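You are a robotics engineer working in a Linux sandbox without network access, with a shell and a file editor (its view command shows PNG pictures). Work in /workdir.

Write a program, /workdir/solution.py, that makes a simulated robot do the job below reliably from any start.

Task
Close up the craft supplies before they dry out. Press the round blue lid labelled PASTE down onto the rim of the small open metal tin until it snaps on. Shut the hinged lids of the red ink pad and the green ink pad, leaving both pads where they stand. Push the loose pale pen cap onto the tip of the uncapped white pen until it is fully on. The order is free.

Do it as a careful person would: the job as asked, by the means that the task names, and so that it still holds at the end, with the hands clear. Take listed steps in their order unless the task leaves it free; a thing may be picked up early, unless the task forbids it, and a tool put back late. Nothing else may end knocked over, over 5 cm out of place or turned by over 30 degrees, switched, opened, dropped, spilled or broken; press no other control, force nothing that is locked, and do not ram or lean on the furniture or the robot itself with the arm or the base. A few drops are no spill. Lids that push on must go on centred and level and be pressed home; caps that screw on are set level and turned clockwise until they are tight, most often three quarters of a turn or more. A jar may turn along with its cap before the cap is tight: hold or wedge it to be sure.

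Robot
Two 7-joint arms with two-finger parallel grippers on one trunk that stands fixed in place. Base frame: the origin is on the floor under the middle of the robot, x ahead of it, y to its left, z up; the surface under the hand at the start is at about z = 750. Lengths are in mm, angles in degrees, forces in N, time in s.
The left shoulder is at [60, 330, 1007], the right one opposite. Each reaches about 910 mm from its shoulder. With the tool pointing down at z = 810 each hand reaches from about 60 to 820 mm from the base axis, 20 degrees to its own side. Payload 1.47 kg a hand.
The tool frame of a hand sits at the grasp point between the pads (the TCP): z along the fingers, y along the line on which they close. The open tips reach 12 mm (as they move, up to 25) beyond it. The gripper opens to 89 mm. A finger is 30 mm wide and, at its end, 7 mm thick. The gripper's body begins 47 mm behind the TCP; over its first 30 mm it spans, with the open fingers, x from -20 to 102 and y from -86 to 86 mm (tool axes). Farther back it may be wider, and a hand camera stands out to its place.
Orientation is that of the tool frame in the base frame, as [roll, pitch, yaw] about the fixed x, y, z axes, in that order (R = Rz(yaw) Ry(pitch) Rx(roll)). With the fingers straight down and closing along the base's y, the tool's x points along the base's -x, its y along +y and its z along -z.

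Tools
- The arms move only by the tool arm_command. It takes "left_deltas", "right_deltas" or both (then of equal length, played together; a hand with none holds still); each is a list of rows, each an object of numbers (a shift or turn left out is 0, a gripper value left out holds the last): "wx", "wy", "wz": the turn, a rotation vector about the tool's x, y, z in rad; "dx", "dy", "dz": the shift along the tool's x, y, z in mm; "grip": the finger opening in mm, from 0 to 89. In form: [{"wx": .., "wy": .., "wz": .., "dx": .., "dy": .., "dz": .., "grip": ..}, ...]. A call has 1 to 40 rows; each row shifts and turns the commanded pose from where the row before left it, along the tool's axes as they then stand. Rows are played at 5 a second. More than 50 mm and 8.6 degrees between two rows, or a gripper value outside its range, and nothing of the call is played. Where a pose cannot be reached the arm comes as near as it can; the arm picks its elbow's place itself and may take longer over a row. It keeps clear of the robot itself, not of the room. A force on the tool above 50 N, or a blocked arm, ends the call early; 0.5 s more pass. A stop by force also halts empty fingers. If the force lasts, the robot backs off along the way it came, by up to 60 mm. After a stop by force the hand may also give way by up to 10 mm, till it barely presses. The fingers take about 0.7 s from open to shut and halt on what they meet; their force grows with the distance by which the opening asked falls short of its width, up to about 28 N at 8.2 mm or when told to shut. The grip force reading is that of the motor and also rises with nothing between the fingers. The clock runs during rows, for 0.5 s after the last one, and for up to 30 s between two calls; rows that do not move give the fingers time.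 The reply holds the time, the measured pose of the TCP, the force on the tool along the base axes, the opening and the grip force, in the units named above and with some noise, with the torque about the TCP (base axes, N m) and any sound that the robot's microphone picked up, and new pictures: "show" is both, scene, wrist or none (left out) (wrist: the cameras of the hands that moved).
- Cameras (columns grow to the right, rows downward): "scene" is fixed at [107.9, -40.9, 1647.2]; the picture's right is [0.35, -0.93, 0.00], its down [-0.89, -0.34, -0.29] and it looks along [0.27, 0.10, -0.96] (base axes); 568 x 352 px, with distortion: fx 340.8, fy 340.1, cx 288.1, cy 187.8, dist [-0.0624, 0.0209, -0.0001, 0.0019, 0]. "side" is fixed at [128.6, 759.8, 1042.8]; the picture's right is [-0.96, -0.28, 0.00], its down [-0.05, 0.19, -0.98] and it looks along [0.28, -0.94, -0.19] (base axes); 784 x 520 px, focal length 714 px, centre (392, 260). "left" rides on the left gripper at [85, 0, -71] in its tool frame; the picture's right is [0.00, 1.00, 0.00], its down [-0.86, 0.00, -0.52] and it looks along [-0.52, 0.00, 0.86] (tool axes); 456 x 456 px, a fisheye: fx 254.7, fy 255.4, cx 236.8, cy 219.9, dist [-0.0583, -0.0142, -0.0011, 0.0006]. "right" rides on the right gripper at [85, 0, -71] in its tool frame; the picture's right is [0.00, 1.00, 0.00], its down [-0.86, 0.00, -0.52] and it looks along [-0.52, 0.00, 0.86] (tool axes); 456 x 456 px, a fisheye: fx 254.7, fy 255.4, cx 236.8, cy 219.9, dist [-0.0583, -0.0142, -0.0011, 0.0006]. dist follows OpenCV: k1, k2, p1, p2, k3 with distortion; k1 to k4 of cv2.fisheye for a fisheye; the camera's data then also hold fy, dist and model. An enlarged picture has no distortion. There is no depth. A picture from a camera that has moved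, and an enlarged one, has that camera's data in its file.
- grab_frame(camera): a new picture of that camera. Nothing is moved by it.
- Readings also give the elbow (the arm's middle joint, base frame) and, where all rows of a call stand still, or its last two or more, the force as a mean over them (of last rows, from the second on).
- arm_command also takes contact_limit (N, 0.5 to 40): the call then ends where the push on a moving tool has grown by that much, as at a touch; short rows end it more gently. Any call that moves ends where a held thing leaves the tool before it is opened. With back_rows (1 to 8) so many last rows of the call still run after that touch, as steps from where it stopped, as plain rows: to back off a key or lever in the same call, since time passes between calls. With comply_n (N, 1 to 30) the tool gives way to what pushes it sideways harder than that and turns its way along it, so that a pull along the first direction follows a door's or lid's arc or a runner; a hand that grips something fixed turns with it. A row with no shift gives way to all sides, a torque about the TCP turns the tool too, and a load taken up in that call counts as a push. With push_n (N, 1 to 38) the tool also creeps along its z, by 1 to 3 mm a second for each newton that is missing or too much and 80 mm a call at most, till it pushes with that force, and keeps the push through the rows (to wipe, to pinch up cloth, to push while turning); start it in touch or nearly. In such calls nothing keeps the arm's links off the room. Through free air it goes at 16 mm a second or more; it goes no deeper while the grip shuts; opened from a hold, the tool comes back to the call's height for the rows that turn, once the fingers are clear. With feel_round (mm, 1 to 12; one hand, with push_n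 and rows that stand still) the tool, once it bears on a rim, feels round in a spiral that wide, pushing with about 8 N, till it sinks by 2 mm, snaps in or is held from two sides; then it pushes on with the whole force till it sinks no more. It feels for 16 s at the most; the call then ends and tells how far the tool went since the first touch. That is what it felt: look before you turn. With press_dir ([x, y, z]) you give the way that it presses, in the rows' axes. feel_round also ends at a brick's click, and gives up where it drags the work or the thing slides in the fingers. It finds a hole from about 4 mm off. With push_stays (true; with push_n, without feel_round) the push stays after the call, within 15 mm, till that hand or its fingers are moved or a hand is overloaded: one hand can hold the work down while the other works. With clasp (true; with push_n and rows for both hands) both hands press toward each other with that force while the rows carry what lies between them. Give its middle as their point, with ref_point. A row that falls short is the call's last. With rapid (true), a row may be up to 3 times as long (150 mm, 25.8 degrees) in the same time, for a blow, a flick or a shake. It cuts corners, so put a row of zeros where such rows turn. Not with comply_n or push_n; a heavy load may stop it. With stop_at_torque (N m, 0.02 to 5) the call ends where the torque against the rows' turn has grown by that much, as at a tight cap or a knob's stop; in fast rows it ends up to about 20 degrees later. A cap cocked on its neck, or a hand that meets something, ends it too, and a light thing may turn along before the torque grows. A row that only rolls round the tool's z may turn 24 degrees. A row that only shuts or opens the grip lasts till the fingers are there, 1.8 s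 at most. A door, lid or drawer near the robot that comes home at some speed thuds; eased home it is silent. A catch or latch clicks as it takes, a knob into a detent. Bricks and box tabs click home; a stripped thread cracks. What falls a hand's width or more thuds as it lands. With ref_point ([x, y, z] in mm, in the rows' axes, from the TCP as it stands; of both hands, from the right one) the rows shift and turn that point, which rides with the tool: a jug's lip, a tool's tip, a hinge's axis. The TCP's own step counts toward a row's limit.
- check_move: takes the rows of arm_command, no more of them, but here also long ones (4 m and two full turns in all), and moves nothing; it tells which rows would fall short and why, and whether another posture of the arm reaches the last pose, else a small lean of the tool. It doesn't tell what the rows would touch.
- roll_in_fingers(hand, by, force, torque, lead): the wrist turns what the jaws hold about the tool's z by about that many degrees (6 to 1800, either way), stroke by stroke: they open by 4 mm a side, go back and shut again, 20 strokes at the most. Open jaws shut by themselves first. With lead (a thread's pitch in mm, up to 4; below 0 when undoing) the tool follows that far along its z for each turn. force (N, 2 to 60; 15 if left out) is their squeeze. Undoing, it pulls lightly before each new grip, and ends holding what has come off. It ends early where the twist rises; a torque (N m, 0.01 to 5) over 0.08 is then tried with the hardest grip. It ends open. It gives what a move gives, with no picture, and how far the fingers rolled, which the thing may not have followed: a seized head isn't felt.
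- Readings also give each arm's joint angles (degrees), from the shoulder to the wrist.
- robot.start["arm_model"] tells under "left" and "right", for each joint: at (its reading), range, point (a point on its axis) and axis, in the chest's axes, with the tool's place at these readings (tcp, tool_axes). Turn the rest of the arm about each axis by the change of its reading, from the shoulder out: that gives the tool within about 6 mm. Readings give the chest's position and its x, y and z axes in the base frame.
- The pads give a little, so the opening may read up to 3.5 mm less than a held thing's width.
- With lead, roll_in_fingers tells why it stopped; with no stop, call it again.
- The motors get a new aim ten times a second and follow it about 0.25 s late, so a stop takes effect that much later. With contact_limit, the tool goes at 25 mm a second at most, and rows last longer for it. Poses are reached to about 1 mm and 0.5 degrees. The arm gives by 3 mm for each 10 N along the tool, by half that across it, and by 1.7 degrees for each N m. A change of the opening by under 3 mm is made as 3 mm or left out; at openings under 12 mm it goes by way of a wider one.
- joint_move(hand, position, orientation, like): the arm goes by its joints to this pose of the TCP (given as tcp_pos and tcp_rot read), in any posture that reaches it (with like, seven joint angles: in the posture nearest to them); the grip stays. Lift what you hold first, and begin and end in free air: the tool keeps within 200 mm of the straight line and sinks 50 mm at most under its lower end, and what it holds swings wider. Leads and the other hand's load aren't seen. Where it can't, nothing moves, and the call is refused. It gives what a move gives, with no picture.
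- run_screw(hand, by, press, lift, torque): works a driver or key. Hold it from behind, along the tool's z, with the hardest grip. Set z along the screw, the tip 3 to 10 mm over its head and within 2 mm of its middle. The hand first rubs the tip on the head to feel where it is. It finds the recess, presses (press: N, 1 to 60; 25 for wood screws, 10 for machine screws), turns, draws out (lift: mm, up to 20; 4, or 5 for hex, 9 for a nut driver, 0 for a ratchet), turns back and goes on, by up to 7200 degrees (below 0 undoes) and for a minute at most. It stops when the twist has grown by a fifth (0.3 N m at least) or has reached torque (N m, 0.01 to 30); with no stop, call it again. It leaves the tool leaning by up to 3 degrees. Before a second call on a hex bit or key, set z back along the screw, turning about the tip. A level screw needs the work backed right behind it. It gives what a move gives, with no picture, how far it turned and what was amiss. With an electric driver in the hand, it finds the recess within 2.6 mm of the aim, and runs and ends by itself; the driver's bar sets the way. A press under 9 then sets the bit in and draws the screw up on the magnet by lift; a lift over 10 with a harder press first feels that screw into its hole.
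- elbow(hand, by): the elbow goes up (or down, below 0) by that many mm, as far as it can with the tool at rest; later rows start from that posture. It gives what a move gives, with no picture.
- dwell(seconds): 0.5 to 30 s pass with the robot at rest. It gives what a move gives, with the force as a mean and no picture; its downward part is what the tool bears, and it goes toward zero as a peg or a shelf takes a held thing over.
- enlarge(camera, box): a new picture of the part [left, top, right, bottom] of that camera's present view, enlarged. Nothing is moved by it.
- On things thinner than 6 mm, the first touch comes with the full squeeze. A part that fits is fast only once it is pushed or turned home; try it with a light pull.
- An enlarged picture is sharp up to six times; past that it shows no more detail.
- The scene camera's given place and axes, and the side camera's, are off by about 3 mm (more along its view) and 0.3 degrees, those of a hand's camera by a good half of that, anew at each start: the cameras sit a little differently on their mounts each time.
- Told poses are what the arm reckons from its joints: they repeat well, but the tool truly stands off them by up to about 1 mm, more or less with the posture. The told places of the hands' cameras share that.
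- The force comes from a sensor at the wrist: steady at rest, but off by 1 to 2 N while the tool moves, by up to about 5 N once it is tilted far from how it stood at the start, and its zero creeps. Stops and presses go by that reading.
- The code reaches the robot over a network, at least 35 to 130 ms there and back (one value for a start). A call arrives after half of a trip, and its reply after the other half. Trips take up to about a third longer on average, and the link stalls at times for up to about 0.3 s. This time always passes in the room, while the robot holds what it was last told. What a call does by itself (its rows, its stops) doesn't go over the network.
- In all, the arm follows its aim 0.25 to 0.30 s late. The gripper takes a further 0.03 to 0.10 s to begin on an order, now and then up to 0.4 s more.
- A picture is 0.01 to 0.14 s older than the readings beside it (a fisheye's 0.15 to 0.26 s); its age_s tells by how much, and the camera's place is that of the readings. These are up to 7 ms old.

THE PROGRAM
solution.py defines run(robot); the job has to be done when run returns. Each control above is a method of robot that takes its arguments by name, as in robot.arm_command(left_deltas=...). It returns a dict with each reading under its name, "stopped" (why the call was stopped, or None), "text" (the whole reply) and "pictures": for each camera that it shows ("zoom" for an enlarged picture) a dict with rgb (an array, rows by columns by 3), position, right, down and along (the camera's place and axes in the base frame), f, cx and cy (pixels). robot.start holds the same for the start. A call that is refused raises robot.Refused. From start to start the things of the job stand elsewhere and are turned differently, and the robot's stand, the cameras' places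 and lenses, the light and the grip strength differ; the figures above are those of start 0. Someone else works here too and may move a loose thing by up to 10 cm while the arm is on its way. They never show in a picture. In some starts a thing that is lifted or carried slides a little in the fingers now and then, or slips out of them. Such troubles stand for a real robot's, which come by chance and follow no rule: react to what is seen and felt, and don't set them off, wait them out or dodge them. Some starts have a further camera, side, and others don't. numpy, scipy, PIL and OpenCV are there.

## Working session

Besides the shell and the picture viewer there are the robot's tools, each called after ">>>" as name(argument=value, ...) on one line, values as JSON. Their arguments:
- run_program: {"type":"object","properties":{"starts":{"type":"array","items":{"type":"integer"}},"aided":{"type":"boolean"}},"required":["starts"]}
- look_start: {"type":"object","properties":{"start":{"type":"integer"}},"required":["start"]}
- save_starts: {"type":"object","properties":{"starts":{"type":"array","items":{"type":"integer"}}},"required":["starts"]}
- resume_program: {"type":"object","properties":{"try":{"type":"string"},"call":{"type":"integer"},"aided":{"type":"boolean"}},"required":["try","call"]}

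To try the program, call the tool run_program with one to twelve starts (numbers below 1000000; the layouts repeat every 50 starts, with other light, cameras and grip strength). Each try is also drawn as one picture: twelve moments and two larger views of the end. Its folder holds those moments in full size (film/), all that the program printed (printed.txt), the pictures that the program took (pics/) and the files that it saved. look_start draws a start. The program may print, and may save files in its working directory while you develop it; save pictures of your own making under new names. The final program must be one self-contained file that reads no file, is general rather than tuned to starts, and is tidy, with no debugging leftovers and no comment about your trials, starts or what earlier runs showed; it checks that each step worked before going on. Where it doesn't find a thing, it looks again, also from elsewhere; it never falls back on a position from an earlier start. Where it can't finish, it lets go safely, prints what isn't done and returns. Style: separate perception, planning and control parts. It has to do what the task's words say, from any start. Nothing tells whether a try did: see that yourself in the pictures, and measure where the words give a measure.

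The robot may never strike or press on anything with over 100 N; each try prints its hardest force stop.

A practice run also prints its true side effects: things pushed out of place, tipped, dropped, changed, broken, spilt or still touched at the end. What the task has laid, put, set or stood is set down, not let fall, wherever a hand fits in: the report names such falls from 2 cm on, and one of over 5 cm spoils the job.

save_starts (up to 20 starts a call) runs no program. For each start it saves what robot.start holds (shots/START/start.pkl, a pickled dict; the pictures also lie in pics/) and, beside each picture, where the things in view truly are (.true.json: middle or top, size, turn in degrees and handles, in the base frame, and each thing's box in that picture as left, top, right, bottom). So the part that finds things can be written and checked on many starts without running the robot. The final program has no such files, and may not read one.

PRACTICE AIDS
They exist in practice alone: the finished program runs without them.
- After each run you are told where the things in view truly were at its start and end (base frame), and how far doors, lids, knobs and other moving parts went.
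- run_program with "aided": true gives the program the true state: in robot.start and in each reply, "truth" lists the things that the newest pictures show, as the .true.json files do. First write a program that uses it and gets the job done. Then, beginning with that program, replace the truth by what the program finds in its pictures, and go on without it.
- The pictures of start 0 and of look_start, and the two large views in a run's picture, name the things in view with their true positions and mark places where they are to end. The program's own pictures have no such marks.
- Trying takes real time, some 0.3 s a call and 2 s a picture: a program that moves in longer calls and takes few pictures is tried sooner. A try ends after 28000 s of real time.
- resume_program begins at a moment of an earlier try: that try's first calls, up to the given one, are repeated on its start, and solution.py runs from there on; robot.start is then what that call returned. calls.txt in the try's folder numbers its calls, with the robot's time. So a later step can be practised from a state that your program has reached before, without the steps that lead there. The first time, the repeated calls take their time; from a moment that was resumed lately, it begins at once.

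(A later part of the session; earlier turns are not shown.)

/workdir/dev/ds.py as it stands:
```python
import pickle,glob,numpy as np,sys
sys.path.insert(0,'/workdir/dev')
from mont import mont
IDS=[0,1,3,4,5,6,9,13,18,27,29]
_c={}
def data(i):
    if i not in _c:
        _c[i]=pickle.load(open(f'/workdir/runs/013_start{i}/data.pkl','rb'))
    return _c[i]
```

```bash
cd /workdir; cat src/e_job.py
```

```text
class Job:
    """The four things to close, each tried until it is seen and heard to be closed."""

    ATTEMPTS = 7
    GRIP = {                            # opening to come down with, width, tips' height
        "lid": (OPEN, 2 * LID_RADIUS + 1, 1.6), "pen": (22.0, 8.8, 1.2), "cap": (22.0, 9.8, 1.2)}

    def __init__(self, robot):
        self.rig = Rig(robot)
        self.hands = {name: Hand(self.rig, name) for name in SIDE}
        self.eyes = Eyes(self.hands)
        self.slant = 9.0

    def run(self):
        steps = {"shutting the green ink pad": lambda: self.shut_pad("green pad"),
                 "shutting the red ink pad": lambda: self.shut_pad("red pad"),
                 "closing the paste tin": self.close_tin,
                 "capping the pen": self.cap_pen}
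        self.attempt("looking over the table", lambda: self.eyes.survey(list(SEEN_AT)))
        undone = [title for title, step in steps.items() if not self.attempt(title, step)]
        for hand in self.hands.values():
            self.attempt("clearing the hands", hand.park)
        print("Not done: " + ", ".join(undone) if undone else "Everything is closed.")

    def attempt(self, title, step):
        self.rig.sounds.clear()
        for _ in range(self.ATTEMPTS):
            try:
                step()
                return True
            except Setback as setback:
                print(f"While {title}: {setback}.")
                self.let_go()
        return False

    def let_go(self):
        """Set down whatever is held and lift both hands clear."""
        for hand in sorted(self.hands.values(), key=lambda hand: hand.holding is not None):
            for action in (self.set_aside, self.release, Hand.lift_clear):
                try:
                    action(hand)
                except Setback as setback:
                    print(f"While letting go: {setback}.")

    # Picking up and setting down

    def grasp(self, hand, name, point, yaw):
        """Grip a thing that lies on the table, the finger tips just clear of it."""
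        opening, width, height = self.GRIP[name]
        floor = TABLE + tip_reach(opening)
        hand.travel(at_height(point, floor + 38), yaw)
        hand.grip(opening)
        touch = hand.touch_down(floor)
        if touch is None or touch > floor + 4:
            raise Setback(f"the fingers didn't come down beside the {name}")
        hand.move(at_height(point, touch + tip_reach(width) - tip_reach(opening) + height), axes=tool_down(yaw))
        self.close_on(hand, name)

    def close_on(self, hand, name):
        hand.grip(0)
        hand.holding = name
        self.check_hold(hand)

    def holds(self, hand):
        return hand.holding is not None and abs(hand.opening - self.GRIP[hand.holding][1]) < 3

    def check_hold(self, hand):
        name = hand.holding
        if not self.holds(hand):
            hand.holding = None
            self.eyes.places[name] = Place(at_height(hand.position, TABLE + SEEN_AT[name]), hand.yaw)
            raise Setback(f"the {name} isn't in the fingers")

    def carry(self, hand, point, yaw, height=0.0):
        """Carry the held thing over a point, no higher than what lies on the way calls for."""
        name = hand.holding
        sweep = {"lid": 60, "pen": PEN_HALF + 8, "cap": CAP_HOLD + 8}[name]
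        top = self.eyes.layout(name).highest(hand.position, point, sweep)
        z = TABLE + max(top + 7, height) + tip_reach(hand.opening) + 1.5
        try:
            hand.rise(z, step=10)
            hand.turn_to(yaw, step=12)
            hand.move(at_height(point, hand.aim[2]), axes=tool_down(yaw), step=20)
        finally:
            self.check_hold(hand)

    def set_down(self, hand, place):
        """Carry the held thing to a bare place, lay it there and let go."""
        name = hand.holding
        self.carry(hand, place.centre, place.yaw)
        hand.touch_down(TABLE + tip_reach(hand.opening) + 1.5)
        self.release(hand)
        self.eyes.note(name, replace(place, centre=at_height(place.centre, TABLE + SEEN_AT[name])))

    def set_aside(self, hand, hands=()):
        if self.holds(hand) and (hand.clearance > 12 or hands):
            here = Place(hand.position, hand.yaw)
            place = free_place(self.eyes.layout(hand.holding), hand.holding, here, [hand.name, *hands])
            self.set_down(hand, place or here)

    def release(self, hand):
        if hand.holding:
            if self.holds(hand) and hand.clearance > 12:
                hand.touch_down(hand.position[2] - 30)
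            hand.grip(min(OPEN, hand.opening + 12))
            hand.holding = None
        hand.rise(TABLE + 70, step=15)

    # The ink pads

    def shut_pad(self, name):
        def viewpoint(place):
            return SIDE, range(-180, 180, 30)

        pad = self.eyes.locate(name, viewpoint)
        hand = self.eyes.take(easiest_hand(pad.centre))
        yaw = min((pad.yaw, pad.yaw + 180), key=lambda yaw: strain(hand.name, pad.centre, yaw))
        front = pad.along(-16 if pad.opening > 20 else 0)
        path = pad_sweep(pad) if pad.opening > 20 else [at_height(front, TABLE + 75)]
        hand.travel(at_height(path[0], TABLE + 115), yaw)
        hand.grip(30)
        hand.move(*path, step=8, contact_limit=25)
        hand.move(at_height(front, hand.aim[2] + 8), step=10)
        shut = TABLE + PAD_HINGE_HEIGHT + PAD_LID_THICKNESS + tip_reach(30)
        free = hand.force
        if hand.touch_down(shut) is None:
            raise Setback(f"the {name} wasn't under the fingers")
        load = hand.press(free)
        pad = self.eyes.locate(name, viewpoint)
        if pad.opening > 20 or not (self.rig.heard_latch() or load > 38):
            raise Setback(f"the {name} hasn't latched")

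    # The paste tin

    def close_tin(self):
        places = self.eyes.places
        if not ("tin" in places and "lid" in places and gap(places["lid"].centre, places["tin"].centre) < 65):
            self.eyes.locate("tin", lambda place: (SIDE, range(-180, 180, 30)))
        lid = self.locate_lid()
        if not self.lid_sits(lid):
            self.put_lid_on(lid)
            lid = self.locate_lid()
            if not self.lid_sits(lid):
                raise Setback("the lid doesn't sit on the tin")
        hand = self.eyes.take(easiest_hand(lid.centre))
        hand.travel(lid.centre + 50 * UP, lid_grip_yaw(self.eyes.layout("lid", "tin"), hand.name, lid.centre, CLOSE_LOOK["lid"]))
        hand.grip(0)
        free = hand.force
        touch = hand.touch_down(lid.centre[2] + tip_reach(0))
        if touch is None:
            raise Setback("the tin wasn't under the fingers")
        load = hand.press(free)
        lid = self.eyes.locate("lid", self.lid_viewpoint)
        places["tin"] = replace(places["tin"], centre=at_height(lid.centre, TABLE + TIN_HEIGHT))
        if not (self.lid_sits(lid) and (self.rig.heard_latch() or load > 38)):
            raise Setback("the lid hasn't snapped on")

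    def lid_sits(self, lid):
        return lid_is_seated(lid, self.eyes.places["tin"], 6 if self.rig.heard_latch() else 3)

    def lid_viewpoint(self, lid):
        hand = easiest_hand(lid.centre, self.eyes.places["tin"].centre) or easiest_hand(lid.centre) or "right"
        on_tin = gap(lid.centre, self.eyes.places["tin"].centre) < 20
        layout = self.eyes.layout("lid", "tin" if on_tin else "lid")
        return [hand], [lid_grip_yaw(layout, hand, lid.centre, CLOSE_LOOK["lid"])]

    def locate_lid(self):
        return self.eyes.locate("lid", self.lid_viewpoint)

    def put_lid_on(self, lid):
        tin = self.eyes.places["tin"]
        (name,), (yaw,) = self.lid_viewpoint(lid)
        hand = self.eyes.take(name)
        if lid.centre[2] < TABLE + LID_HEIGHT + 4 and tilt(lid.normal) < 6:
            self.grasp(hand, "lid", lid.centre, yaw)
        else:
            self.grasp_propped_lid(hand, lid, yaw)
        if not np.isfinite(strain(hand.name, at_height(tin.centre, TABLE + 45))):
            self.set_aside(hand, [other(hand.name)])
            raise Setback("the lid had to be passed to the other hand")

        clear = TIN_HEIGHT + 8
        look = (clear + tip_reach(hand.opening) - CAMERA_MOUNT[2] - TIN_HEIGHT, 2)
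        yaw = lid_grip_yaw(self.eyes.layout("lid", "tin"), hand.name, tin.centre, look)
        self.carry(hand, look_position(tin.centre, yaw, look), yaw, clear)
        tin = measure(hand.view(tin.centre, 42, 45), "tin", tin.centre)
        if tin is None:
            raise Setback("the tin isn't where it was")
        self.eyes.note("tin", tin)
        self.carry(hand, tin.centre, yaw, clear)
        self.centre_lid(hand, tin)
        hand.touch_down(hand.position[2] - 12)
        self.check_hold(hand)
        hand.shift(-1.0 * UP)
        hand.grip(min(OPEN, hand.opening + 12))
        hand.holding = None
        self.eyes.note("lid", Place(tin.centre + 4.5 * UP))

    def grasp_propped_lid(self, hand, lid, yaw):
        """Grip a lid that lies on something else, across the axis about which it leans."""
        if tilt(lid.normal) > 4:
            slope = bearing(lid.normal)
            yaw = min((slope, slope + 180), key=lambda yaw: strain(hand.name, lid.centre, yaw))
        z = max(lid.centre[2] - LID_HEIGHT, TABLE) + tip_reach(2 * LID_RADIUS) + 1.5
        hand.travel(at_height(lid.centre, z + 35), yaw)
        hand.grip(OPEN)
        hand.move(at_height(lid.centre, z), step=3, contact_limit=5)
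        self.close_on(hand, "lid")

    def centre_lid(self, hand, tin):
        """Bring the lid, as it is seen to sit in the fingers, level and centred just over the rim."""
        goal = tin.centre + (LID_HEIGHT + 5) * UP
        for _ in range(3):
            held = hand.position + (tip_reach(hand.opening) + 1.6 - LID_HEIGHT) * hand.axes[:, 2]
            lid = measure_lid(hand.view(held, 48, 48), Place(held))
            self.check_hold(hand)
            if lid is None or tilt(lid.normal) > 15:
                raise Setback("the lid has slid in the fingers")
            if gap(lid.centre, goal) < 1 and tilt(lid.normal) < 2.5 and lid.centre[2] < goal[2] + 2:
                return
            level = turn(*np.cross(lid.normal, UP) * np.degrees(1) * (tilt(lid.normal) >= 2.5))
            hand.move(goal + level @ (hand.position - lid.centre), axes=level @ hand.aim_axes, step=4)

    # The pen

    def locate_pen(self):
        return self.eyes.locate("pen", lambda pen: ([capping_hand(pen)], [pen.yaw + 180]))

    def cap_pen(self):
        pen = self.locate_pen()
        if pen.overlap >= CAP_HOME - 3 and self.rig.heard_latch():
            return
        if not suits_capping(self.eyes.layout("pen", "cap"), pen, 3, self.slant):
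            pen = self.make_room(pen)
        worker = self.eyes.take(capping_hand(pen))
        helper = self.hands[other(worker.name)]
        if pen.overlap:
            self.grasp(worker, "cap", pen.along(PEN_HALF - pen.overlap + CAP_HOLD), pen.yaw + 180)
        else:
            self.bring_cap(worker, pen)
        self.back_pen(helper, pen)
        self.eyes.capped_yaw = pen.yaw
        load = self.push_cap_on(worker, helper, pen)
        self.release(helper)
        self.release(worker)
        pen = self.locate_pen()
        if pen.overlap < CAP_HOME - 4 or not (self.rig.heard_latch() or load > 35):
            raise Setback("the cap isn't fully on")

    def make_room(self, pen):
        """Lay the pen where both hands can get at it."""
        layout = self.eyes.layout("pen", "cap" if pen.overlap else "pen")
        site = pen_site(layout, pen, self.slant + 8)
        if site is None:
            raise Setback("there is no room to cap the pen")
        hand = self.eyes.take(easiest_hand(pen.centre, site.centre))
        flip = min((0, 180), key=lambda flip: sum(
            strain(hand.name, at_height(place.centre, TABLE + 45), place.yaw + flip) for place in (pen, site)))
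        self.grasp(hand, "pen", pen.centre, pen.yaw + flip)
        self.set_down(hand, replace(site, yaw=site.yaw + flip))
        self.eyes.note("pen", site)
        pen = self.locate_pen()
        if not suits_capping(self.eyes.layout("pen", "cap"), pen, 3, self.slant):
            raise Setback("the pen didn't stay where it was laid")
        return pen

    def bring_cap(self, worker, pen):
        """Fetch the cap and hold it on the table, its mouth before the pen's tip."""
        def viewpoint(cap):
            return [easiest_hand(cap.centre) if strain(worker.name, cap.centre) > 40 else worker.name], [cap.yaw]

        cap = self.eyes.locate("cap", viewpoint)
        hand = self.eyes.take(viewpoint(cap)[0][0])
        self.grasp(hand, "cap", cap.along(CAP_HALF - CAP_HOLD), cap.yaw)
        if hand is not worker:
            self.set_aside(hand, [worker.name])
            raise Setback("the cap had to be passed to the other hand")
        self.carry(worker, pen.along(PEN_HALF + 6 + CAP_HOLD), pen.yaw + 180)
        worker.pivot(CAP_LIP, cap_axes(pen, CAP_DIP))
        floor = TABLE - (worker.aim_axes @ CAP_LIP)[2]
        touch = worker.touch_down(floor)
        self.check_hold(worker)
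        self.eyes.note("cap", Place(pen.along(PEN_HALF + 6 + CAP_HALF), pen.yaw + 180))
        if touch is None or abs(touch - floor) > 4:
            raise Setback("the cap has slid in the fingers")
        worker.move(at_height(worker.aim, touch + 0.7))

    def back_pen(self, helper, pen):
        """Check that the pen hasn't been moved, and set the shut fingers behind it."""
        helper.travel(at_height(pen.along(-BACKSTOP - 25), TABLE + 150), pen.yaw)
        helper.grip(OPEN)
        if not pen.overlap:
            seen = measure(helper.view(pen.centre, 80, 30), "pen", pen.centre)
            if seen is None or gap(seen.centre, pen.centre) > 5 or abs(wrap(seen.yaw - pen.yaw)) > 3:
                raise Setback("the pen isn't where it was")
        helper.grip(0)
        floor = TABLE + tip_reach(0)
        helper.move(at_height(pen.along(-BACKSTOP - 8), floor + 38))
        touch = helper.touch_down(floor)
        if touch is None or touch > floor + 4:
            raise Setback("the fingers didn't come down behind the pen")
        helper.move(at_height(helper.aim, touch + 1), at_height(pen.along(-BACKSTOP), touch + 1), step=4)

    def push_cap_on(self, worker, helper, pen):
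        """Slide the cap on against the backing hand; returns the push at the end."""
        capper = Capper(worker, helper, pen)
        self.rig.sounds.clear()
        try:
            if pen.overlap < CAP_NECK + 3:
                capper.thread()
            return capper.push_home()
        finally:
            self.slant += 12 * capper.crowded
            capper.relax()


def run(robot):
    Job(robot).run()
```

```bash
cd /workdir; cat src/b_perception.py
```

```text
# --------------------------------------------------------------------------------------
# Perception
# --------------------------------------------------------------------------------------

COLOUR = {"red pad": 0, "green pad": 1, "lid": 2}
SEEN_AT = {"red pad": 13.0, "green pad": 13.0, "lid": 7.0, "tin": TIN_HEIGHT,
           "pen": 4.5, "cap": 5.0}      # height of the outline over the table
PROFILE = {                             # half outlines: (along the axis, radius)
    "pen": ((-66.5, 0), (-66.3, 2), (-65, 3.7), (-62, 4.4), (23.5, 4.4), (23.6, 4), (51, 4),
            (63.5, 1.3), (63.6, 0)),
    "cap": ((-25, 0), (-25, 3.2), (-23.5, 4.2), (-19, 4.8), (25, 4.8), (25.1, 0)),
    "tin": tuple((29 * np.cos(a), 29 * np.sin(a)) for a in np.linspace(np.pi, 0, 60)),
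}
FINGER_EDGES = (                        # silhouette of a finger; y counts from its pad
    ((15, 3.5, 10.3), (15, 6.5, 10.3)), ((-10, 1.05, 12), (10, 1.05, 12)),
    ((-15, 0.35, -15), (-15, 0.35, 7)), ((15, 7.8, 9), (15, 7.8, 3)))


class View:
    """An enlarged picture of a hand camera, with the table's colour scaled to one."""

    def __init__(self, picture, position, axes, mount, opening):
        rgb = picture["rgb"].astype(np.float32) + 4
        grey = rgb.mean(axis=2)
        self.rgb = rgb / np.median(rgb[grey >= np.median(grey)], axis=0)
        self.grey = self.rgb.mean(axis=2)
        self.origin = position + axes @ mount
        self.axes = axes @ CAMERA_AXES
        self.focal = picture["f"]
        self.middle = np.array([picture["cx"], picture["cy"]]) - 0.5
        rows, columns = (np.indices(grey.shape) - self.middle[::-1, None, None]) / self.focal
        tips = (np.array([15, 0, tip_reach(opening)]) - mount) @ CAMERA_AXES
        between_fingers = (np.abs(columns) < (opening / 2 - 5) / 125) & (rows < 0.55)
        self.clear = (rows < tips[1] / tips[2] - 0.015) | between_fingers

    def project(self, points):
        local = (points - self.origin) @ self.axes
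        return self.middle + self.focal * local[..., :2] / np.maximum(local[..., 2:], 1.0)

    def tint(self, channel):
        """How much one colour channel outweighs the other two."""
        own, total = self.rgb[..., channel], self.rgb.sum(axis=2)
        return (3 * own - total) / (own + total)

    def from_above(self, image, points, step):
        """Resample an image on a level grid; also tell where the table is in sight."""
        pixels = self.project(points).astype(np.float32)
        depth = max((points.mean(axis=(0, 1)) - self.origin) @ self.axes[:, 2], 50.0)
        blur = 0.4 * step * self.focal / depth
        if blur > 0.5:
            image = cv2.GaussianBlur(image, (0, 0), blur)
        seen = cv2.remap(self.clear.astype(np.uint8), pixels, None, cv2.INTER_NEAREST) > 0
        return cv2.remap(image, pixels, None, cv2.INTER_LINEAR,
                         borderMode=cv2.BORDER_REPLICATE), seen


def level_grid(centre, yaw, half_length, half_width, step):
    """Points of a level grid whose columns run along the yaw."""
    along, across = (step * np.arange(-int(h / step), int(h / step) + 1)
                     for h in (half_length, half_width))
    return centre + along[None, :, None] * heading(yaw) + across[:, None, None] * heading(yaw + 90)


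def correlate(image, kernel):
    return cv2.filter2D(image.astype(np.float32), -1, kernel.astype(np.float32),
                        borderType=cv2.BORDER_CONSTANT)


def peak(values):
    return np.unravel_index(np.argmax(values), values.shape)


def fit_edges(image, outline, guess, reaches):
    """Fit a model to the steps where the image falls across its outline.

    outline(parameters) gives pixels and their outward normals.  Returns the parameters
    and the share of the outline that lies on such a step.
    """
    for reach in reaches:
        pixels, normals = outline(guess)
        offsets = np.arange(-reach, reach + 0.1, 0.25)
        probes = pixels[:, None] + offsets[None, :, None] * normals[:, None]
        profiles = ndimage.map_coordinates(image, [probes[..., 1], probes[..., 0]],
                                           order=1, mode="nearest")
        falls = -4 * ndimage.gaussian_filter1d(profiles, 4, axis=1, order=1)
        edges = pixels + offsets[falls.argmax(axis=1), None] * normals
        fit = optimize.least_squares(lambda p: ((outline(p)[0] - edges) * normals).sum(axis=1),
                                     guess, loss="cauchy", f_scale=max(0.7, reach / 5))
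        guess = fit.x
    return guess, float(np.mean((np.abs(fit.fun) < 1.5) & (falls.max(axis=1) > 0.025)))


def normals_of(pixels, ahead):
    tangents = ahead - pixels
    return tangents[:, ::-1] * (1, -1) / np.linalg.norm(tangents, axis=1, keepdims=True)


def fit_camera_mount(view, opening):
    """The camera's true place on the hand, from a view given in tool axes; or None."""
    points, ahead = [], []
    for side in (-1, 1):
        for start, end in np.array(FINGER_EDGES, float):
            start, end = ((corner + (0, opening / 2, 0)) * (1, side, 1) for corner in (start, end))
            points.append(np.linspace(start, end, 8))
            ahead.append(points[-1] + 0.02 * side * (end - start))
    points, ahead = np.vstack(points), np.vstack(ahead)

    def outline(shift):
        pixels = view.project(points - shift)
        return pixels, normals_of(pixels, view.project(ahead - shift))

    shift, share = fit_edges(-view.grey, outline, np.zeros(3), (14, 6, 3))
    return CAMERA_MOUNT + shift if share > 0.75 and np.linalg.norm(shift) < 9 else None


@lru_cache(maxsize=None)
def outline_distance(profile, step, margin):
    """Signed distance from a thing's outline, on a grid around it."""
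    half = np.array(profile)
    polygon = np.vstack([half, half[::-1] * (1, -1)]).astype(np.float32)
    grid = level_grid(np.zeros(3), 0, *(np.abs(half).max(axis=0) + margin), step)
    return np.array([[-cv2.pointPolygonTest(polygon, (x, y), True) for x, y, _ in row]
                     for row in grid.tolist()], np.float32)


def turned(kernel, yaw):
    size = int(np.hypot(*kernel.shape)) | 1
    middle = (np.array(kernel.shape[::-1]) - 1) / 2
    matrix = cv2.getRotationMatrix2D(tuple(middle), -yaw, 1)
    matrix[:, 2] += size // 2 - middle
    return cv2.warpAffine(kernel.astype(np.float32), matrix, (size, size))


def pale_likeness(view, name, grid, step):
    """Pale things on the pale table show by the shade around them."""
    logs, seen = view.from_above(np.log(view.rgb), grid, step)
    detail = (logs - cv2.GaussianBlur(logs, (0, 0), 15 / step)) * seen[..., None]
    shade = detail.mean(axis=2)
    energy = shade ** 2 + 4 * detail.var(axis=2)
    fade, margin, yaws = {"tin": (7, 16, [0]), "pen": (3, 12, range(0, 180, 4)),
                          "cap": (3, 12, range(0, 180, 10))}[name]
    distance = outline_distance(PROFILE[name], step, margin)
    support = distance < margin
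    model = cv2.GaussianBlur(np.where(distance > 0, -np.exp(-distance / fade), np.float32(0.1)),
                             (0, 0), 1 / step)
    model = (model - model[support].mean()) * support
    model /= np.linalg.norm(model)
    maps = []
    for yaw in yaws:
        spread = correlate(energy + 0.02 ** 2 + 0.05 * ~seen, turned(support, yaw))
        maps.append(correlate(shade, turned(model, yaw)) / np.sqrt(np.maximum(spread, 1e-3)))
    return np.max(maps, axis=0) * seen, np.array(yaws)[np.argmax(maps, axis=0)]


def coloured_likeness(view, name, grid, step):
    """The lid and the pads show as patches of one colour with none of it around."""
    tint, seen = view.from_above(view.tint(COLOUR[name]), grid, step)
    radius = np.linalg.norm(level_grid(np.zeros(3), 0, 64, 64, step), axis=2)
    inner, outer = ((radius > 24) & (radius < 33), (radius > 42) & (radius < 50)) if name == "lid" \
        else (radius < 30, (radius > 54) & (radius < 64))
    likeness = correlate((tint > 0.2) & seen, inner / inner.sum() - outer / outer.sum())
    return likeness * seen, np.zeros(seen.shape)


def spot(view, name, around, half):
    """The likeliest places of a thing within a square, best first."""
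    step = 1.5
    grid = level_grid(around, 0, half + 80, half + 80, step)
    likeness, yaws = (coloured_likeness if name in COLOUR else pale_likeness)(view, name, grid, step)
    likeness[np.abs(grid - around)[..., :2].max(axis=2) > half] = 0
    places = []
    while len(places) < 3 and likeness.max() > 0.3:
        best = peak(likeness)
        places.append(Place(grid[best], float(yaws[best]), float(likeness[best])))
        likeness[np.linalg.norm(grid - grid[best], axis=2) < 40] = 0
    return places


def match_outline(view, profile, guess, yaws, slack):
    """Slide and turn the outline of a pale thing onto the fine edges of a close view."""
    step = 0.25
    distance = outline_distance(profile, step, 1.0)
    weight = np.exp(-(distance / 0.3) ** 2)
    outward = np.dstack(np.gradient(distance, step))
    model = (-outward * weight[..., None] / weight.sum()).astype(np.float32)
    half_length, half_width = np.array(distance.shape[::-1]) // 2 * step + slack
    logs, best = np.log(view.grey), None
    for yaw in yaws:
        grid = level_grid(guess.centre, yaw, half_length, half_width, step)
        image, seen = view.from_above(logs, grid, step)
        fine = cv2.GaussianBlur(image, (0, 0), 0.3 / step) - 0.6 * cv2.GaussianBlur(image, (0, 0), 1.2 / step)
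        slope = np.dstack(np.gradient(fine, step)) * seen[..., None]
        slope /= np.sqrt((slope ** 2).sum(axis=2, keepdims=True) + 0.04 ** 2)
        scores = cv2.matchTemplate(slope.astype(np.float32), model, cv2.TM_CCORR)
        row, column = peak(scores)
        if best is None or scores[row, column] > best.score:
            best = Place(grid[row + len(model) // 2, column + model.shape[1] // 2],
                         float(wrap(yaw)), float(scores[row, column]))
    return best


def measure_pen(view, guess, capped_yaw=None):
    """The bare pen or, given the way it last pointed, the pen with or without its cap."""
    near = np.arange(-4, 4.1, 1)
    found = match_outline(view, PROFILE["pen"], guess, guess.yaw + np.r_[near, near + 180], 16)
    found = match_outline(view, PROFILE["pen"], found, found.yaw + near / 5, 2)
    if capped_yaw is not None and found.score > 0.4:
        yaw = wrap(found.yaw + 180 * (abs(wrap(found.yaw - capped_yaw)) > 90))
        capped = measure_overlap(view, replace(found, yaw=yaw))
        if capped:
            return capped
    return found if found.score > 0.5 else None


def measure_overlap(view, pen):
    """The pen with its cap over the tip, or None if it is bare.

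    A dark ring marks the pen's tail, and its cream colour ends at the grey cap's mouth.
    """
    step = 0.25
    grid = level_grid(at_height(pen.centre, TABLE + 8), pen.yaw, 120, 2, step)
    logs = view.from_above(np.log(view.rgb), grid, step)[0].mean(axis=0)
    along = (grid[0] - pen.centre) @ heading(pen.yaw)
    shade = logs.mean(axis=1)
    warmth = ndimage.uniform_filter1d(logs[:, 0] - logs[:, 2], 16)
    dip = (np.minimum(np.roll(shade, 6), np.roll(shade, -6)) - shade) * (np.abs(along + 65) < 35)
    middle = along[dip.argmax()] + PEN_RING
    overlaps = PEN_HALF - (along - middle)
    cooling = (np.roll(warmth, 10) - np.roll(warmth, -10)) * (overlaps > 0) * (overlaps < CAP_HOME + 4)
    overlap = overlaps[cooling.argmax()]
    if dip.max() < 0.08 or cooling.max() < 0.018 or overlap < 10:
        return None
    return replace(pen, centre=pen.along(middle), overlap=float(overlap))


def measure_cap(view, guess):
    """The cap; which end is its mouth shows by the dark bore in the end that faces the camera."""
    away = guess.yaw + 180 * (heading(guess.yaw) @ (guess.centre - view.origin) < 0)
    near = np.arange(-9, 9.1, 1)
    found = match_outline(view, PROFILE["cap"], guess, away + near, 8)
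    face = np.array([(0, 0), (2, 0), (-2, 0), (0, 2), (0, -2)]) @ [heading(found.yaw + 90), UP]
    ends = np.array([found.along(-CAP_HALF + shift) + face for shift in np.arange(-3, 3.1, 0.5)])
    pixels = view.project(ends)
    darkest = ndimage.map_coordinates(view.grey, [pixels[..., 1], pixels[..., 0]], order=1,
                                      mode="nearest").mean(axis=1).min()
    if darkest < 0.5:
        found = replace(found, yaw=wrap(found.yaw + 180))
    return found if found.score > 0.5 else None


def circle(count=90):
    angles = np.linspace(0, 2 * np.pi, count, endpoint=False)
    return np.stack([np.cos(angles), np.sin(angles), 0 * angles], axis=1)


def measure_tin(view, guess):
    """The tin, by the thin rim at which its even paste ends."""
    ring = circle()
    inside = view.project(guess.centre + 18 * ring).round().astype(int).clip(0, len(view.grey) - 1)
    paste = np.median(view.grey[inside[:, 1], inside[:, 0]])
    image = -np.minimum(np.abs(np.log(view.grey / paste)), 0.25) * 2

    def outline(shift):
        pixels = view.project(guess.centre + (*shift[:2], 0) + (28.8 + shift[2]) * ring)
        return pixels, normals_of(pixels, np.roll(pixels, 1, axis=0))

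    guess = match_outline(view, PROFILE["tin"], guess, [0], 6)
    shift, share = fit_edges(image, outline, np.zeros(3), (5, 3))
    found = Place(guess.centre + (*shift[:2], 0), 0.0, share)
    return found if share > 0.6 and abs(shift[2]) < 1.2 else None


def measure_lid(view, guess):
    """The middle of the lid's top and its axis, from its blue patch.

    The lid's wall belongs to that patch only where it isn't seen at a grazing angle.
    """
    ring = circle()
    rays = view.origin - guess.centre - LID_RADIUS * ring
    wall_seen = (rays * ring).sum(axis=1) > 0.35 * np.linalg.norm(rays, axis=1)
    edge = np.where(wall_seen[:, None], LID_RADIUS * ring - LID_HEIGHT * UP,
                    (LID_RADIUS - 0.2) * ring - 0.9 * UP)
    ahead = edge + 0.1 * np.cross(ring, UP)

    def outline(pose):
        tilt = turn(*pose[3:], 0).T if len(pose) > 3 else np.eye(3)
        pixels = view.project(pose[:3] + edge @ tilt)
        return pixels, normals_of(pixels, view.project(pose[:3] + ahead @ tilt))

    blue = view.tint(COLOUR["lid"])
    pose, _ = fit_edges(blue, outline, guess.centre, (45, 20))
    pose, share = fit_edges(blue, outline, np.r_[pose, 0, 0], (20, 8, 3))
    return Place(pose[:3], 0.0, share, normal=turn(*pose[3:], 0)[:, 2]) if share > 0.6 else None


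def box_corners(low, high):
    return np.array([(x, y, z) for x in (low[0], high[0]) for y in (low[1], high[1])
                     for z in (low[2], high[2])], float)


def draw_pad(view, pose, shape):
    """Paint a pad as the view would show it at half size: 1 case, 2 felt, 3 label."""
    x, y, yaw, opening = pose
    depth, width = PAD_DEPTH / 2, PAD_WIDTH / 2
    hinge = np.array([depth, 0, PAD_HINGE_HEIGHT])
    swing, spin = turn(0, opening, 0), turn(0, 0, yaw)
    lid = box_corners((-PAD_DEPTH, -width, 0), (0, width, PAD_LID_THICKNESS))
    parts = [box_corners((-depth, -width, 0), (depth, width, PAD_HINGE_HEIGHT)),
             box_corners((-23, -35, PAD_HINGE_HEIGHT), (23, 35, SEEN_AT["red pad"])),
             hinge + lid @ swing.T]
    if ((view.origin - (x, y, TABLE)) @ spin - hinge) @ swing[:, 2] > PAD_LID_THICKNESS:
        parts.append(parts[2][1::2])
    canvas = np.zeros(shape, np.uint8)
    for corners, paint in zip(parts, (1, 2, 1, 3)):
        pixels = (view.project(corners @ spin.T + (x, y, TABLE)) - 0.5) / 2
        cv2.fillConvexPoly(canvas, cv2.convexHull((pixels * 16).astype(np.int32)), paint, shift=4)
    return canvas


def measure_pad(view, name, guess):
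    """A pad's place and the angle of its lid, by painting a pad over the picture."""
    tint = view.tint(COLOUR[name])
    felt, label = np.clip((tint - 0.1) / 0.15, 0, 1), np.clip((tint - 0.03) / 0.08, 0, 1)
    case = np.clip((0.55 - view.grey) / 0.15, 0, 1) * (1 - felt)
    worth = np.dstack([0 * case, 2 * case - 1, 2 * felt - 1, 1.9 * label - 1]) * view.clear[..., None]
    worth = cv2.resize(worth, None, fx=0.5, fy=0.5, interpolation=cv2.INTER_AREA)

    def gain(pose):
        canvas = draw_pad(view, pose, worth.shape[:2])
        return np.take_along_axis(worth, canvas[..., None], axis=2).sum()

    def climb(pose, sizes):
        best = gain(pose)
        for size in sizes:
            moves = np.vstack([np.diag([1.0, 1, 1, 3]), -np.diag([1.0, 1, 1, 3])]) * size
            while True:
                tries = [np.r_[p[:3], np.clip(p[3], 0, 130)] for p in pose + moves]
                gains = [gain(p) for p in tries]
                if max(gains) <= best:
                    break
                pose, best = tries[int(np.argmax(gains))], max(gains)
        return best, pose

    rough = [climb(np.array([*guess.centre[:2], yaw, opening]), (6,))
             for yaw in range(0, 360, 45) for opening in (0, 90)]
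    rough.sort(key=lambda fit: -fit[0])
    best, pose = max((climb(pose, (3, 1, 0.4)) for _, pose in rough[:4]), key=lambda fit: fit[0])
    share = best / max(np.count_nonzero(draw_pad(view, pose, worth.shape[:2])), 1)
    found = Place(at_height(pose, guess.centre[2]), wrap(pose[2]), share, opening=pose[3])
    return found if share > 0.45 else None


def measure(view, name, expected, capped_yaw=None):
    """The exact place of a thing that a close view shows near where it is expected, or None."""
    for guess in spot(view, name, expected, 45)[:2]:
        if name in PADS:
            found = measure_pad(view, name, guess)
        elif name == "pen":
            found = measure_pen(view, guess, capped_yaw)
        else:
            found = {"lid": measure_lid, "tin": measure_tin, "cap": measure_cap}[name](view, guess)
        if found:
            return found
    return None


def find_clutter(view, grid, step):
    """Where the table isn't bare: edges, colours and dark patches; and where it is in sight."""
    logs, seen = view.from_above(np.log(view.rgb), grid, step)
    logs = cv2.GaussianBlur(logs, (0, 0), 0.7)
    shade = logs.mean(axis=2)
    bend = np.abs(cv2.GaussianBlur(shade, (0, 0), 3.5 / step) - shade)
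    return (bend > 0.022) | (logs.std(axis=2) > 0.07) | (shade < -0.75), seen
```

```bash
cd /workdir; cat src/c_planning.py; cat dev/wrap.py; cat dev/h.py; python3 dev/tab.py
```

```text
# --------------------------------------------------------------------------------------
# Planning
# --------------------------------------------------------------------------------------

MAP_STEP = 2.0
MAP = level_grid(np.array([500.0, 0.0, TABLE]), 0, 350, 460, MAP_STEP)
CLUTTER_HEIGHT = 25.0
BODY = {                                # the loose things: half length, radius, height
    "tin": (0, LID_RADIUS, TIN_HEIGHT + 5), "lid": (0, LID_RADIUS, LID_HEIGHT),
    "pen": (PEN_HALF, 5, 10), "cap": (CAP_HALF - 5, 7, 12)}
CLOSE_LOOK = {                          # camera height, its lean, half length, half width
    "red pad": (240, 3, 75, 75), "green pad": (240, 3, 75, 75), "tin": (170, 12, 55, 55),
    "lid": (170, 22, 55, 55), "cap": (165, 27, 42, 35), "pen": (215, 18, 92, 35)}
WIDE_LOOK = (380, 18, 180, 180)
SURVEY_TILES = [(x, y) for y in (-250, 0, 250) for x in (360, 600)]
TRAVEL_HEIGHT = 930.0
CAP_HOLD = 33.0                         # from the cap's mouth to the TCP that holds it
CAP_LIP = np.array([-CAP_HOLD, 0.0, 26.0])      # the lower lip of its mouth, in tool axes
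CAP_DIP = 13.0                          # how steeply its mouth points down to take the pen's neck
BACKSTOP = PEN_HALF + 15.0              # from the pen's middle to the TCP that backs it


def shoulder(hand):
    return np.array([60.0, 330.0 * SIDE[hand], 1007.0])


def other(hand):
    return "left" if hand == "right" else "right"


def wrist_roll(hand, point, yaw):
    """The last joint's angle with the tool down and the elbow up."""
    return wrap(SIDE[hand] * (yaw - bearing(point - shoulder(hand))) - 180)


def posture(hand, point, yaw):
    """Joint angles near those of the elbow-up posture for a downward pose."""
    radius = gap(point, shoulder(hand))
    bends = [np.interp(radius, (300, 500, 700), angles)
             for angles in ((-32, 8, 60), (152, 114, 35), (60, 58, 88))]
    return [-SIDE[hand] * bearing(point - shoulder(hand)), bends[0], 0.0, bends[1], 0.0, bends[2],
            np.clip(wrist_roll(hand, point, yaw), -170, 170)]


def strain(hand, point, yaw=None):
    """How awkward a downward pose is for an arm; infinite where it is out of reach."""
    radius = gap(point, shoulder(hand))
    stretch = np.hypot(radius - 76, point[2] - 760)
    across = -SIDE[hand] * point[1]
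    if stretch > 643 or radius < 240 or across > 220:
        return np.inf
    roll = 0 if yaw is None else abs(wrist_roll(hand, point, yaw))
    return (stretch / 50 + max(0, stretch - 580) / 2 + max(0, 340 - radius) / 2
            + max(0, across - 140) / 4 + roll / 20 + max(0, roll - 140) / 2)


def overhead(hand, point):
    """The point of the travelling height from which a hand comes down to a point."""
    offset = at_height(point - shoulder(hand), 0)
    radius = np.linalg.norm(offset)
    return at_height(shoulder(hand) + offset * np.clip(radius, 300, 640) / radius,
                     max(point[2], TRAVEL_HEIGHT))


def look_position(point, yaw, look):
    height, lean = look[:2]
    camera = point + height * (UP - np.tan(np.radians(lean)) * heading(yaw))
    return camera - tool_down(yaw) @ CAMERA_MOUNT


def easiest_look(point, look, hands, yaws):
    """The hand and yaw that look at a point with the least strain, or None."""
    cost, hand, yaw = min((strain(hand, look_position(point, yaw, look), yaw), hand, yaw)
                          for hand in hands for yaw in yaws)
    return (hand, yaw) if np.isfinite(cost) else None


def easiest_hand(*points):
    """The hand that reaches all these points on the table with the least strain, or None."""
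    cost, hand = min((sum(strain(hand, at_height(point, TABLE + 45)) for point in points), hand)
                     for hand in SIDE)
    return hand if np.isfinite(cost) else None


def off_line(points, start, end):
    """Distances of points from a line piece, as seen from above."""
    line, offsets = (end - start)[:2], (points - start)[..., :2]
    share = np.clip(offsets @ line / max(line @ line, 1e-6), 0, 1)
    return np.linalg.norm(offsets - share[..., None] * line, axis=-1)


def covers(name, place, points, margin=0.0):
    half, radius, _ = BODY[name]
    extra = 2 * CAP_HALF - place.overlap if place.overlap else 0
    return off_line(points, place.along(-half), place.along(half + extra)) < radius + margin


@lru_cache(maxsize=None)
def footprint(*boxes):
    """Points that fill some boxes, each given as (from, to, half width) along a yaw."""
    return np.array([(along, across) for start, end, half in boxes
                     for along in np.linspace(start, end, int((end - start) / 7) + 2)
                     for across in np.linspace(-half, half, int(half / 3.5) + 1)])


class Layout:
    """What stands where on the table, as a map of heights."""

    def __init__(self, clutter, places):
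        self.heights = clutter * CLUTTER_HEIGHT
        for name, place in places.items():
            self.heights = np.maximum(self.heights, covers(name, place, MAP) * BODY[name][2])
        self.room = ndimage.distance_transform_edt(self.heights == 0) * MAP_STEP

    def clearance(self, centre, yaw, boxes):
        points = centre + footprint(*boxes) @ [heading(yaw), heading(yaw + 90)]
        cells = ((points - MAP[0, 0]) / MAP_STEP).round().astype(int)
        return self.room[cells[:, 1].clip(0, len(MAP) - 1), cells[:, 0].clip(0, MAP.shape[1] - 1)].min()

    def highest(self, start, end, radius):
        return self.heights[off_line(MAP, start, end) < radius].max(initial=0.0)


def lid_grip_yaw(layout, hand, centre, look):
    """The yaw at which the open fingers have most room beside the lid and the arm is at ease."""
    def cost(yaw):
        room = layout.clearance(centre, yaw + 90, ((-60, -42, 15), (42, 60, 15)))
        return (4 * max(0, 14 - room) + strain(hand, at_height(centre, TABLE + 45), yaw)
                + min(strain(hand, look_position(centre, yaw, look), yaw), 500) / 2)

    return min(range(-180, 180, 10), key=cost)


def capping_hand(pen):
    """The hand on the side to which the pen points brings the cap."""
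    return "left" if heading(pen.yaw)[1] > 0 else "right"


def cap_axes(pen, dip):
    """Tool axes that point the held cap's mouth at the pen, and downward by the dip."""
    return tool_down(pen.yaw + 180) @ turn(0, dip, 0)


def suits_capping(layout, pen, margin, slant):
    """Whether both hands can work on the pen where it lies.

    The pen has to point sideways by the slant at least, or one arm is in the other's way.
    """
    worker = capping_hand(pen)
    start = PEN_HALF + 6 + CAP_HOLD
    hands = ((-BACKSTOP - 24, -PEN_HALF, 13), (-PEN_HALF, 40, 4), (40, start + 17, 21))
    return (abs(heading(pen.yaw)[1]) >= np.sin(np.radians(slant))
            and layout.clearance(pen.centre, pen.yaw, hands) >= margin
            and strain(worker, at_height(pen.along(start), TABLE + 45), pen.yaw + 180) < 60
            and strain(other(worker), at_height(pen.along(-BACKSTOP), TABLE + 45), pen.yaw) < 60)


def nearest_place(place, turns, suits):
    """The suitable place that takes the least shifting and turning, or None."""
    shifts = level_grid(np.zeros(3), 0, 200, 200, 10).reshape(-1, 3)
    costs = np.linalg.norm(shifts, axis=1)[:, None] + 1.2 * np.abs(turns)[None, :]
    for shift, angle in zip(*np.unravel_index(np.argsort(costs, axis=None), costs.shape)):
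        candidate = replace(place, centre=place.centre + shifts[shift], yaw=wrap(place.yaw + turns[angle]))
        if suits(candidate):
            return candidate
    return None


def pen_site(layout, pen, slant):
    """The nearest place at which the pen can be laid down and capped."""
    def suits(site):
        return (suits_capping(layout, site, 12, slant) and easiest_hand(pen.centre, site.centre)
                and layout.clearance(site.centre, site.yaw, ((-15, 15, 24),)) >= 6)

    return nearest_place(pen, np.r_[np.arange(-24, 25, 8), np.arange(-150, 151, 60)], suits)


def free_place(layout, name, place, hands):
    """The nearest bare place for a held thing that the given hands all reach."""
    box = (-36, 36, 58) if name == "lid" else (-BODY[name][0] - 10, BODY[name][0] + 10, 24)

    def suits(site):
        return (layout.clearance(site.centre, site.yaw, (box,)) >= 6
                and all(strain(hand, at_height(site.centre, TABLE + 45)) < 25 for hand in hands))

    return nearest_place(place, np.array([0]), suits)


def pad_sweep(pad):
    """TCP points that bring the fingers behind a pad's lid and fold it nearly shut."""
    def tcp(behind, above):
        """From the place of the fingers' leading corner, counted from the hinge."""
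        return at_height(pad.along(PAD_DEPTH / 2 + behind + 15), TABLE + PAD_HINGE_HEIGHT + above + 24)

    def on_lid(angle, radius=48.0, off=PAD_LID_THICKNESS + 2):
        sine, cosine = np.sin(np.radians(angle)), np.cos(np.radians(angle))
        return off * sine - radius * cosine, off * cosine + radius * sine

    edge = on_lid(pad.opening, PAD_DEPTH)
    angles = [angle for angle in (85, 70, 50, 30, 15) if angle < pad.opening + 20]
    first = (max(edge[0], 0) + 16, 38) if pad.opening > 65 else on_lid(angles[0] + 10)
    return [tcp(first[0], PAD_DEPTH + 20), tcp(*first)] + [tcp(*on_lid(angle)) for angle in angles]


def lid_is_seated(lid, tin, max_tilt):
    """Whether the lid sits level over the tin's rim."""
    return (gap(lid.centre, tin.centre) < 4 and tilt(lid.normal) < max_tilt
            and TIN_HEIGHT < lid.centre[2] - TABLE < TIN_HEIGHT + LID_HEIGHT - 2.5)


def tilt(normal):
    return float(np.degrees(np.arccos(np.clip(normal[2], -1, 1))))



# ---- development logging
_mv=Hand.move
def move(self,*p,**k):
    _mv(self,*p,**k)
    e=np.linalg.norm(self.position-self.aim); a=np.degrees(np.linalg.norm(Rotation.from_matrix(self.axes.T@self.aim_axes).as_rotvec()))
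    if e>1.5 or a>1: print('   AIMOFF',(self.position-self.aim).round(1),round(a,1))
Hand.move=move
import pickle as _pk, time as _t, sys as _sys, traceback as _tb
_call=Rig.call; _log={'n':0,'truth':{}}
def _who():
    f=_sys._getframe(2); names=[]
    while f and len(names)<9:
        n=f.f_code.co_name
        if n not in ('play','go','shift','move','<lambda>','attempt','run','call','_logged','picture'): names.append(n)
        if n=='attempt': break
        f=f.f_back
    return '<'.join(names[:4])
def _logged(self,control,**a):
    _log['n']+=1
    try: r=_call(self,control,**a)
    except Setback as e:
        print('#%d REFUSED'%_log['n'],control,str(e)[:300]); raise
    for t in r.get('truth',[]) or []:
        if isinstance(t,dict): _log['truth'][t['name']]=t
    if 'left_tcp_pos' in r:
        h=a.get('hand') or ('left' if 'left_deltas' in a else 'right'); H=Hand(self,h)
        extra=[l for l in r['text'].split('\n') if l and not l.startswith(('left_','right_','chest','clock','truth','right joints','left joints'))]
        e=' | '.join(extra); e='CONTACT' if 'changed by as much' in e and 'heard' not in e else e.replace("the force on the tool changed by as much as was asked; the commanded pose now lies on the row's line, as far along as the tool got",'CONTACT')
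        o=Hand(self,other(h))
        print('#%d %.0fs %s %-34s %s y%.1f F%s w%.1f%s%s %s'%(_log['n'],r['clock'],h[0].upper(),_who(),H.position.tolist(),H.yaw,H.force.tolist(),H.opening,' q%s'%H.reading('joint angles').round().astype(int).tolist() if control=='joint_move' else '',' oF%s'%o.force.tolist() if o.position[2]<800 else '',e[:260]))
    return r
Rig.call=_logged
_V=View.__init__
def _vinit(self,picture,*a):
    _V(self,picture,*a); self.n=_log['n']; _pk.dump((picture,*a),open('v%03d.pkl'%self.n,'wb'))
View.__init__=_vinit
_TN={'tin':'paste tin','lid':'paste tin lid','pen':'white pen','cap':'white pen cap','red pad':'red ink pad','green pad':'green ink pad'}
def _show(p): return p and '%s y%.1f s%.2f o%.0f ov%.0f n%s'%(p.centre.round(1).tolist(),p.yaw,p.score,p.opening,p.overlap,np.degrees(p.normal[:2]).round(1).tolist())
def _tr(name):
    t=_log['truth'].get(_TN[name]); return ' T%s y%s t%s'%(t['centre'],t.get('yaw'),t.get('tilt')) if t else ''
_m=measure
def measure(view,name,expected,*a):
    p=_m(view,name,expected,*a); print('   v%03d MEASURE'%view.n,name,expected.round().tolist(),'->',_show(p),_tr(name)); return p
_ml=measure_lid
def measure_lid(view,guess):
    p=_ml(view,guess)
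    if _sys._getframe(1).f_code.co_name=='centre_lid': print('   v%03d HELD'%view.n,guess.centre.round(1).tolist(),_show(p),_tr('lid'))
    return p
_rk=Eyes.ranked
def _ranked(self,name,leads):
    k=_rk(self,name,leads); print('   LEADS',name,[(p.centre[:2].round().tolist(),round(p.score,2)) for p in k]); return k
Eyes.ranked=_ranked
_fc=fit_camera_mount
def fit_camera_mount(v,o):
    m=_fc(v,o); print('   MOUNT',m); return m
_run=run
def run(robot):
    t=_t.time()
    try: _run(robot)
    except Exception: _tb.print_exc(file=_sys.stdout)
    print('END real %.0fs calls %d'%(_t.time()-t,_log['n']))
import sys,time; sys.path.insert(0,'/workdir/dev')
from ds import *
import glob
for f in sorted(glob.glob('/workdir/src/[a-c]_*.py')): exec(compile(open(f).read(),f,'exec'))
np.set_printoptions(precision=2,suppress=True,linewidth=200)
_m={}
def mount(i,h):
    if (i,h) not in _m:
        z=data(i)[1]['fingers_'+h]; _m[i,h]=fit_camera_mount(View(z,np.zeros(3),np.eye(3),CAMERA_MOUNT,z['w']),z['w'])
    return _m[i,h]
def view(i,tag):
    z=data(i)[1][tag]; return View(z,*z['tcp'],mount(i,z['hand']),z['w'])
exec(open('/workdir/dev/tab.py').read())
def truth(i):
    _,tin,off=[v for v in TAB.values() if v[0]==i][0]; o=np.array(off+[0.])
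    return {'tin':np.array(tin+[772.]),'lid':o+[470,-70,759],'pen':o+[446,7.3,754.5],'cap':o+[371,-145,755],'red pad':o+[440,200,763],'green pad':o+[440,-240,763]}
```

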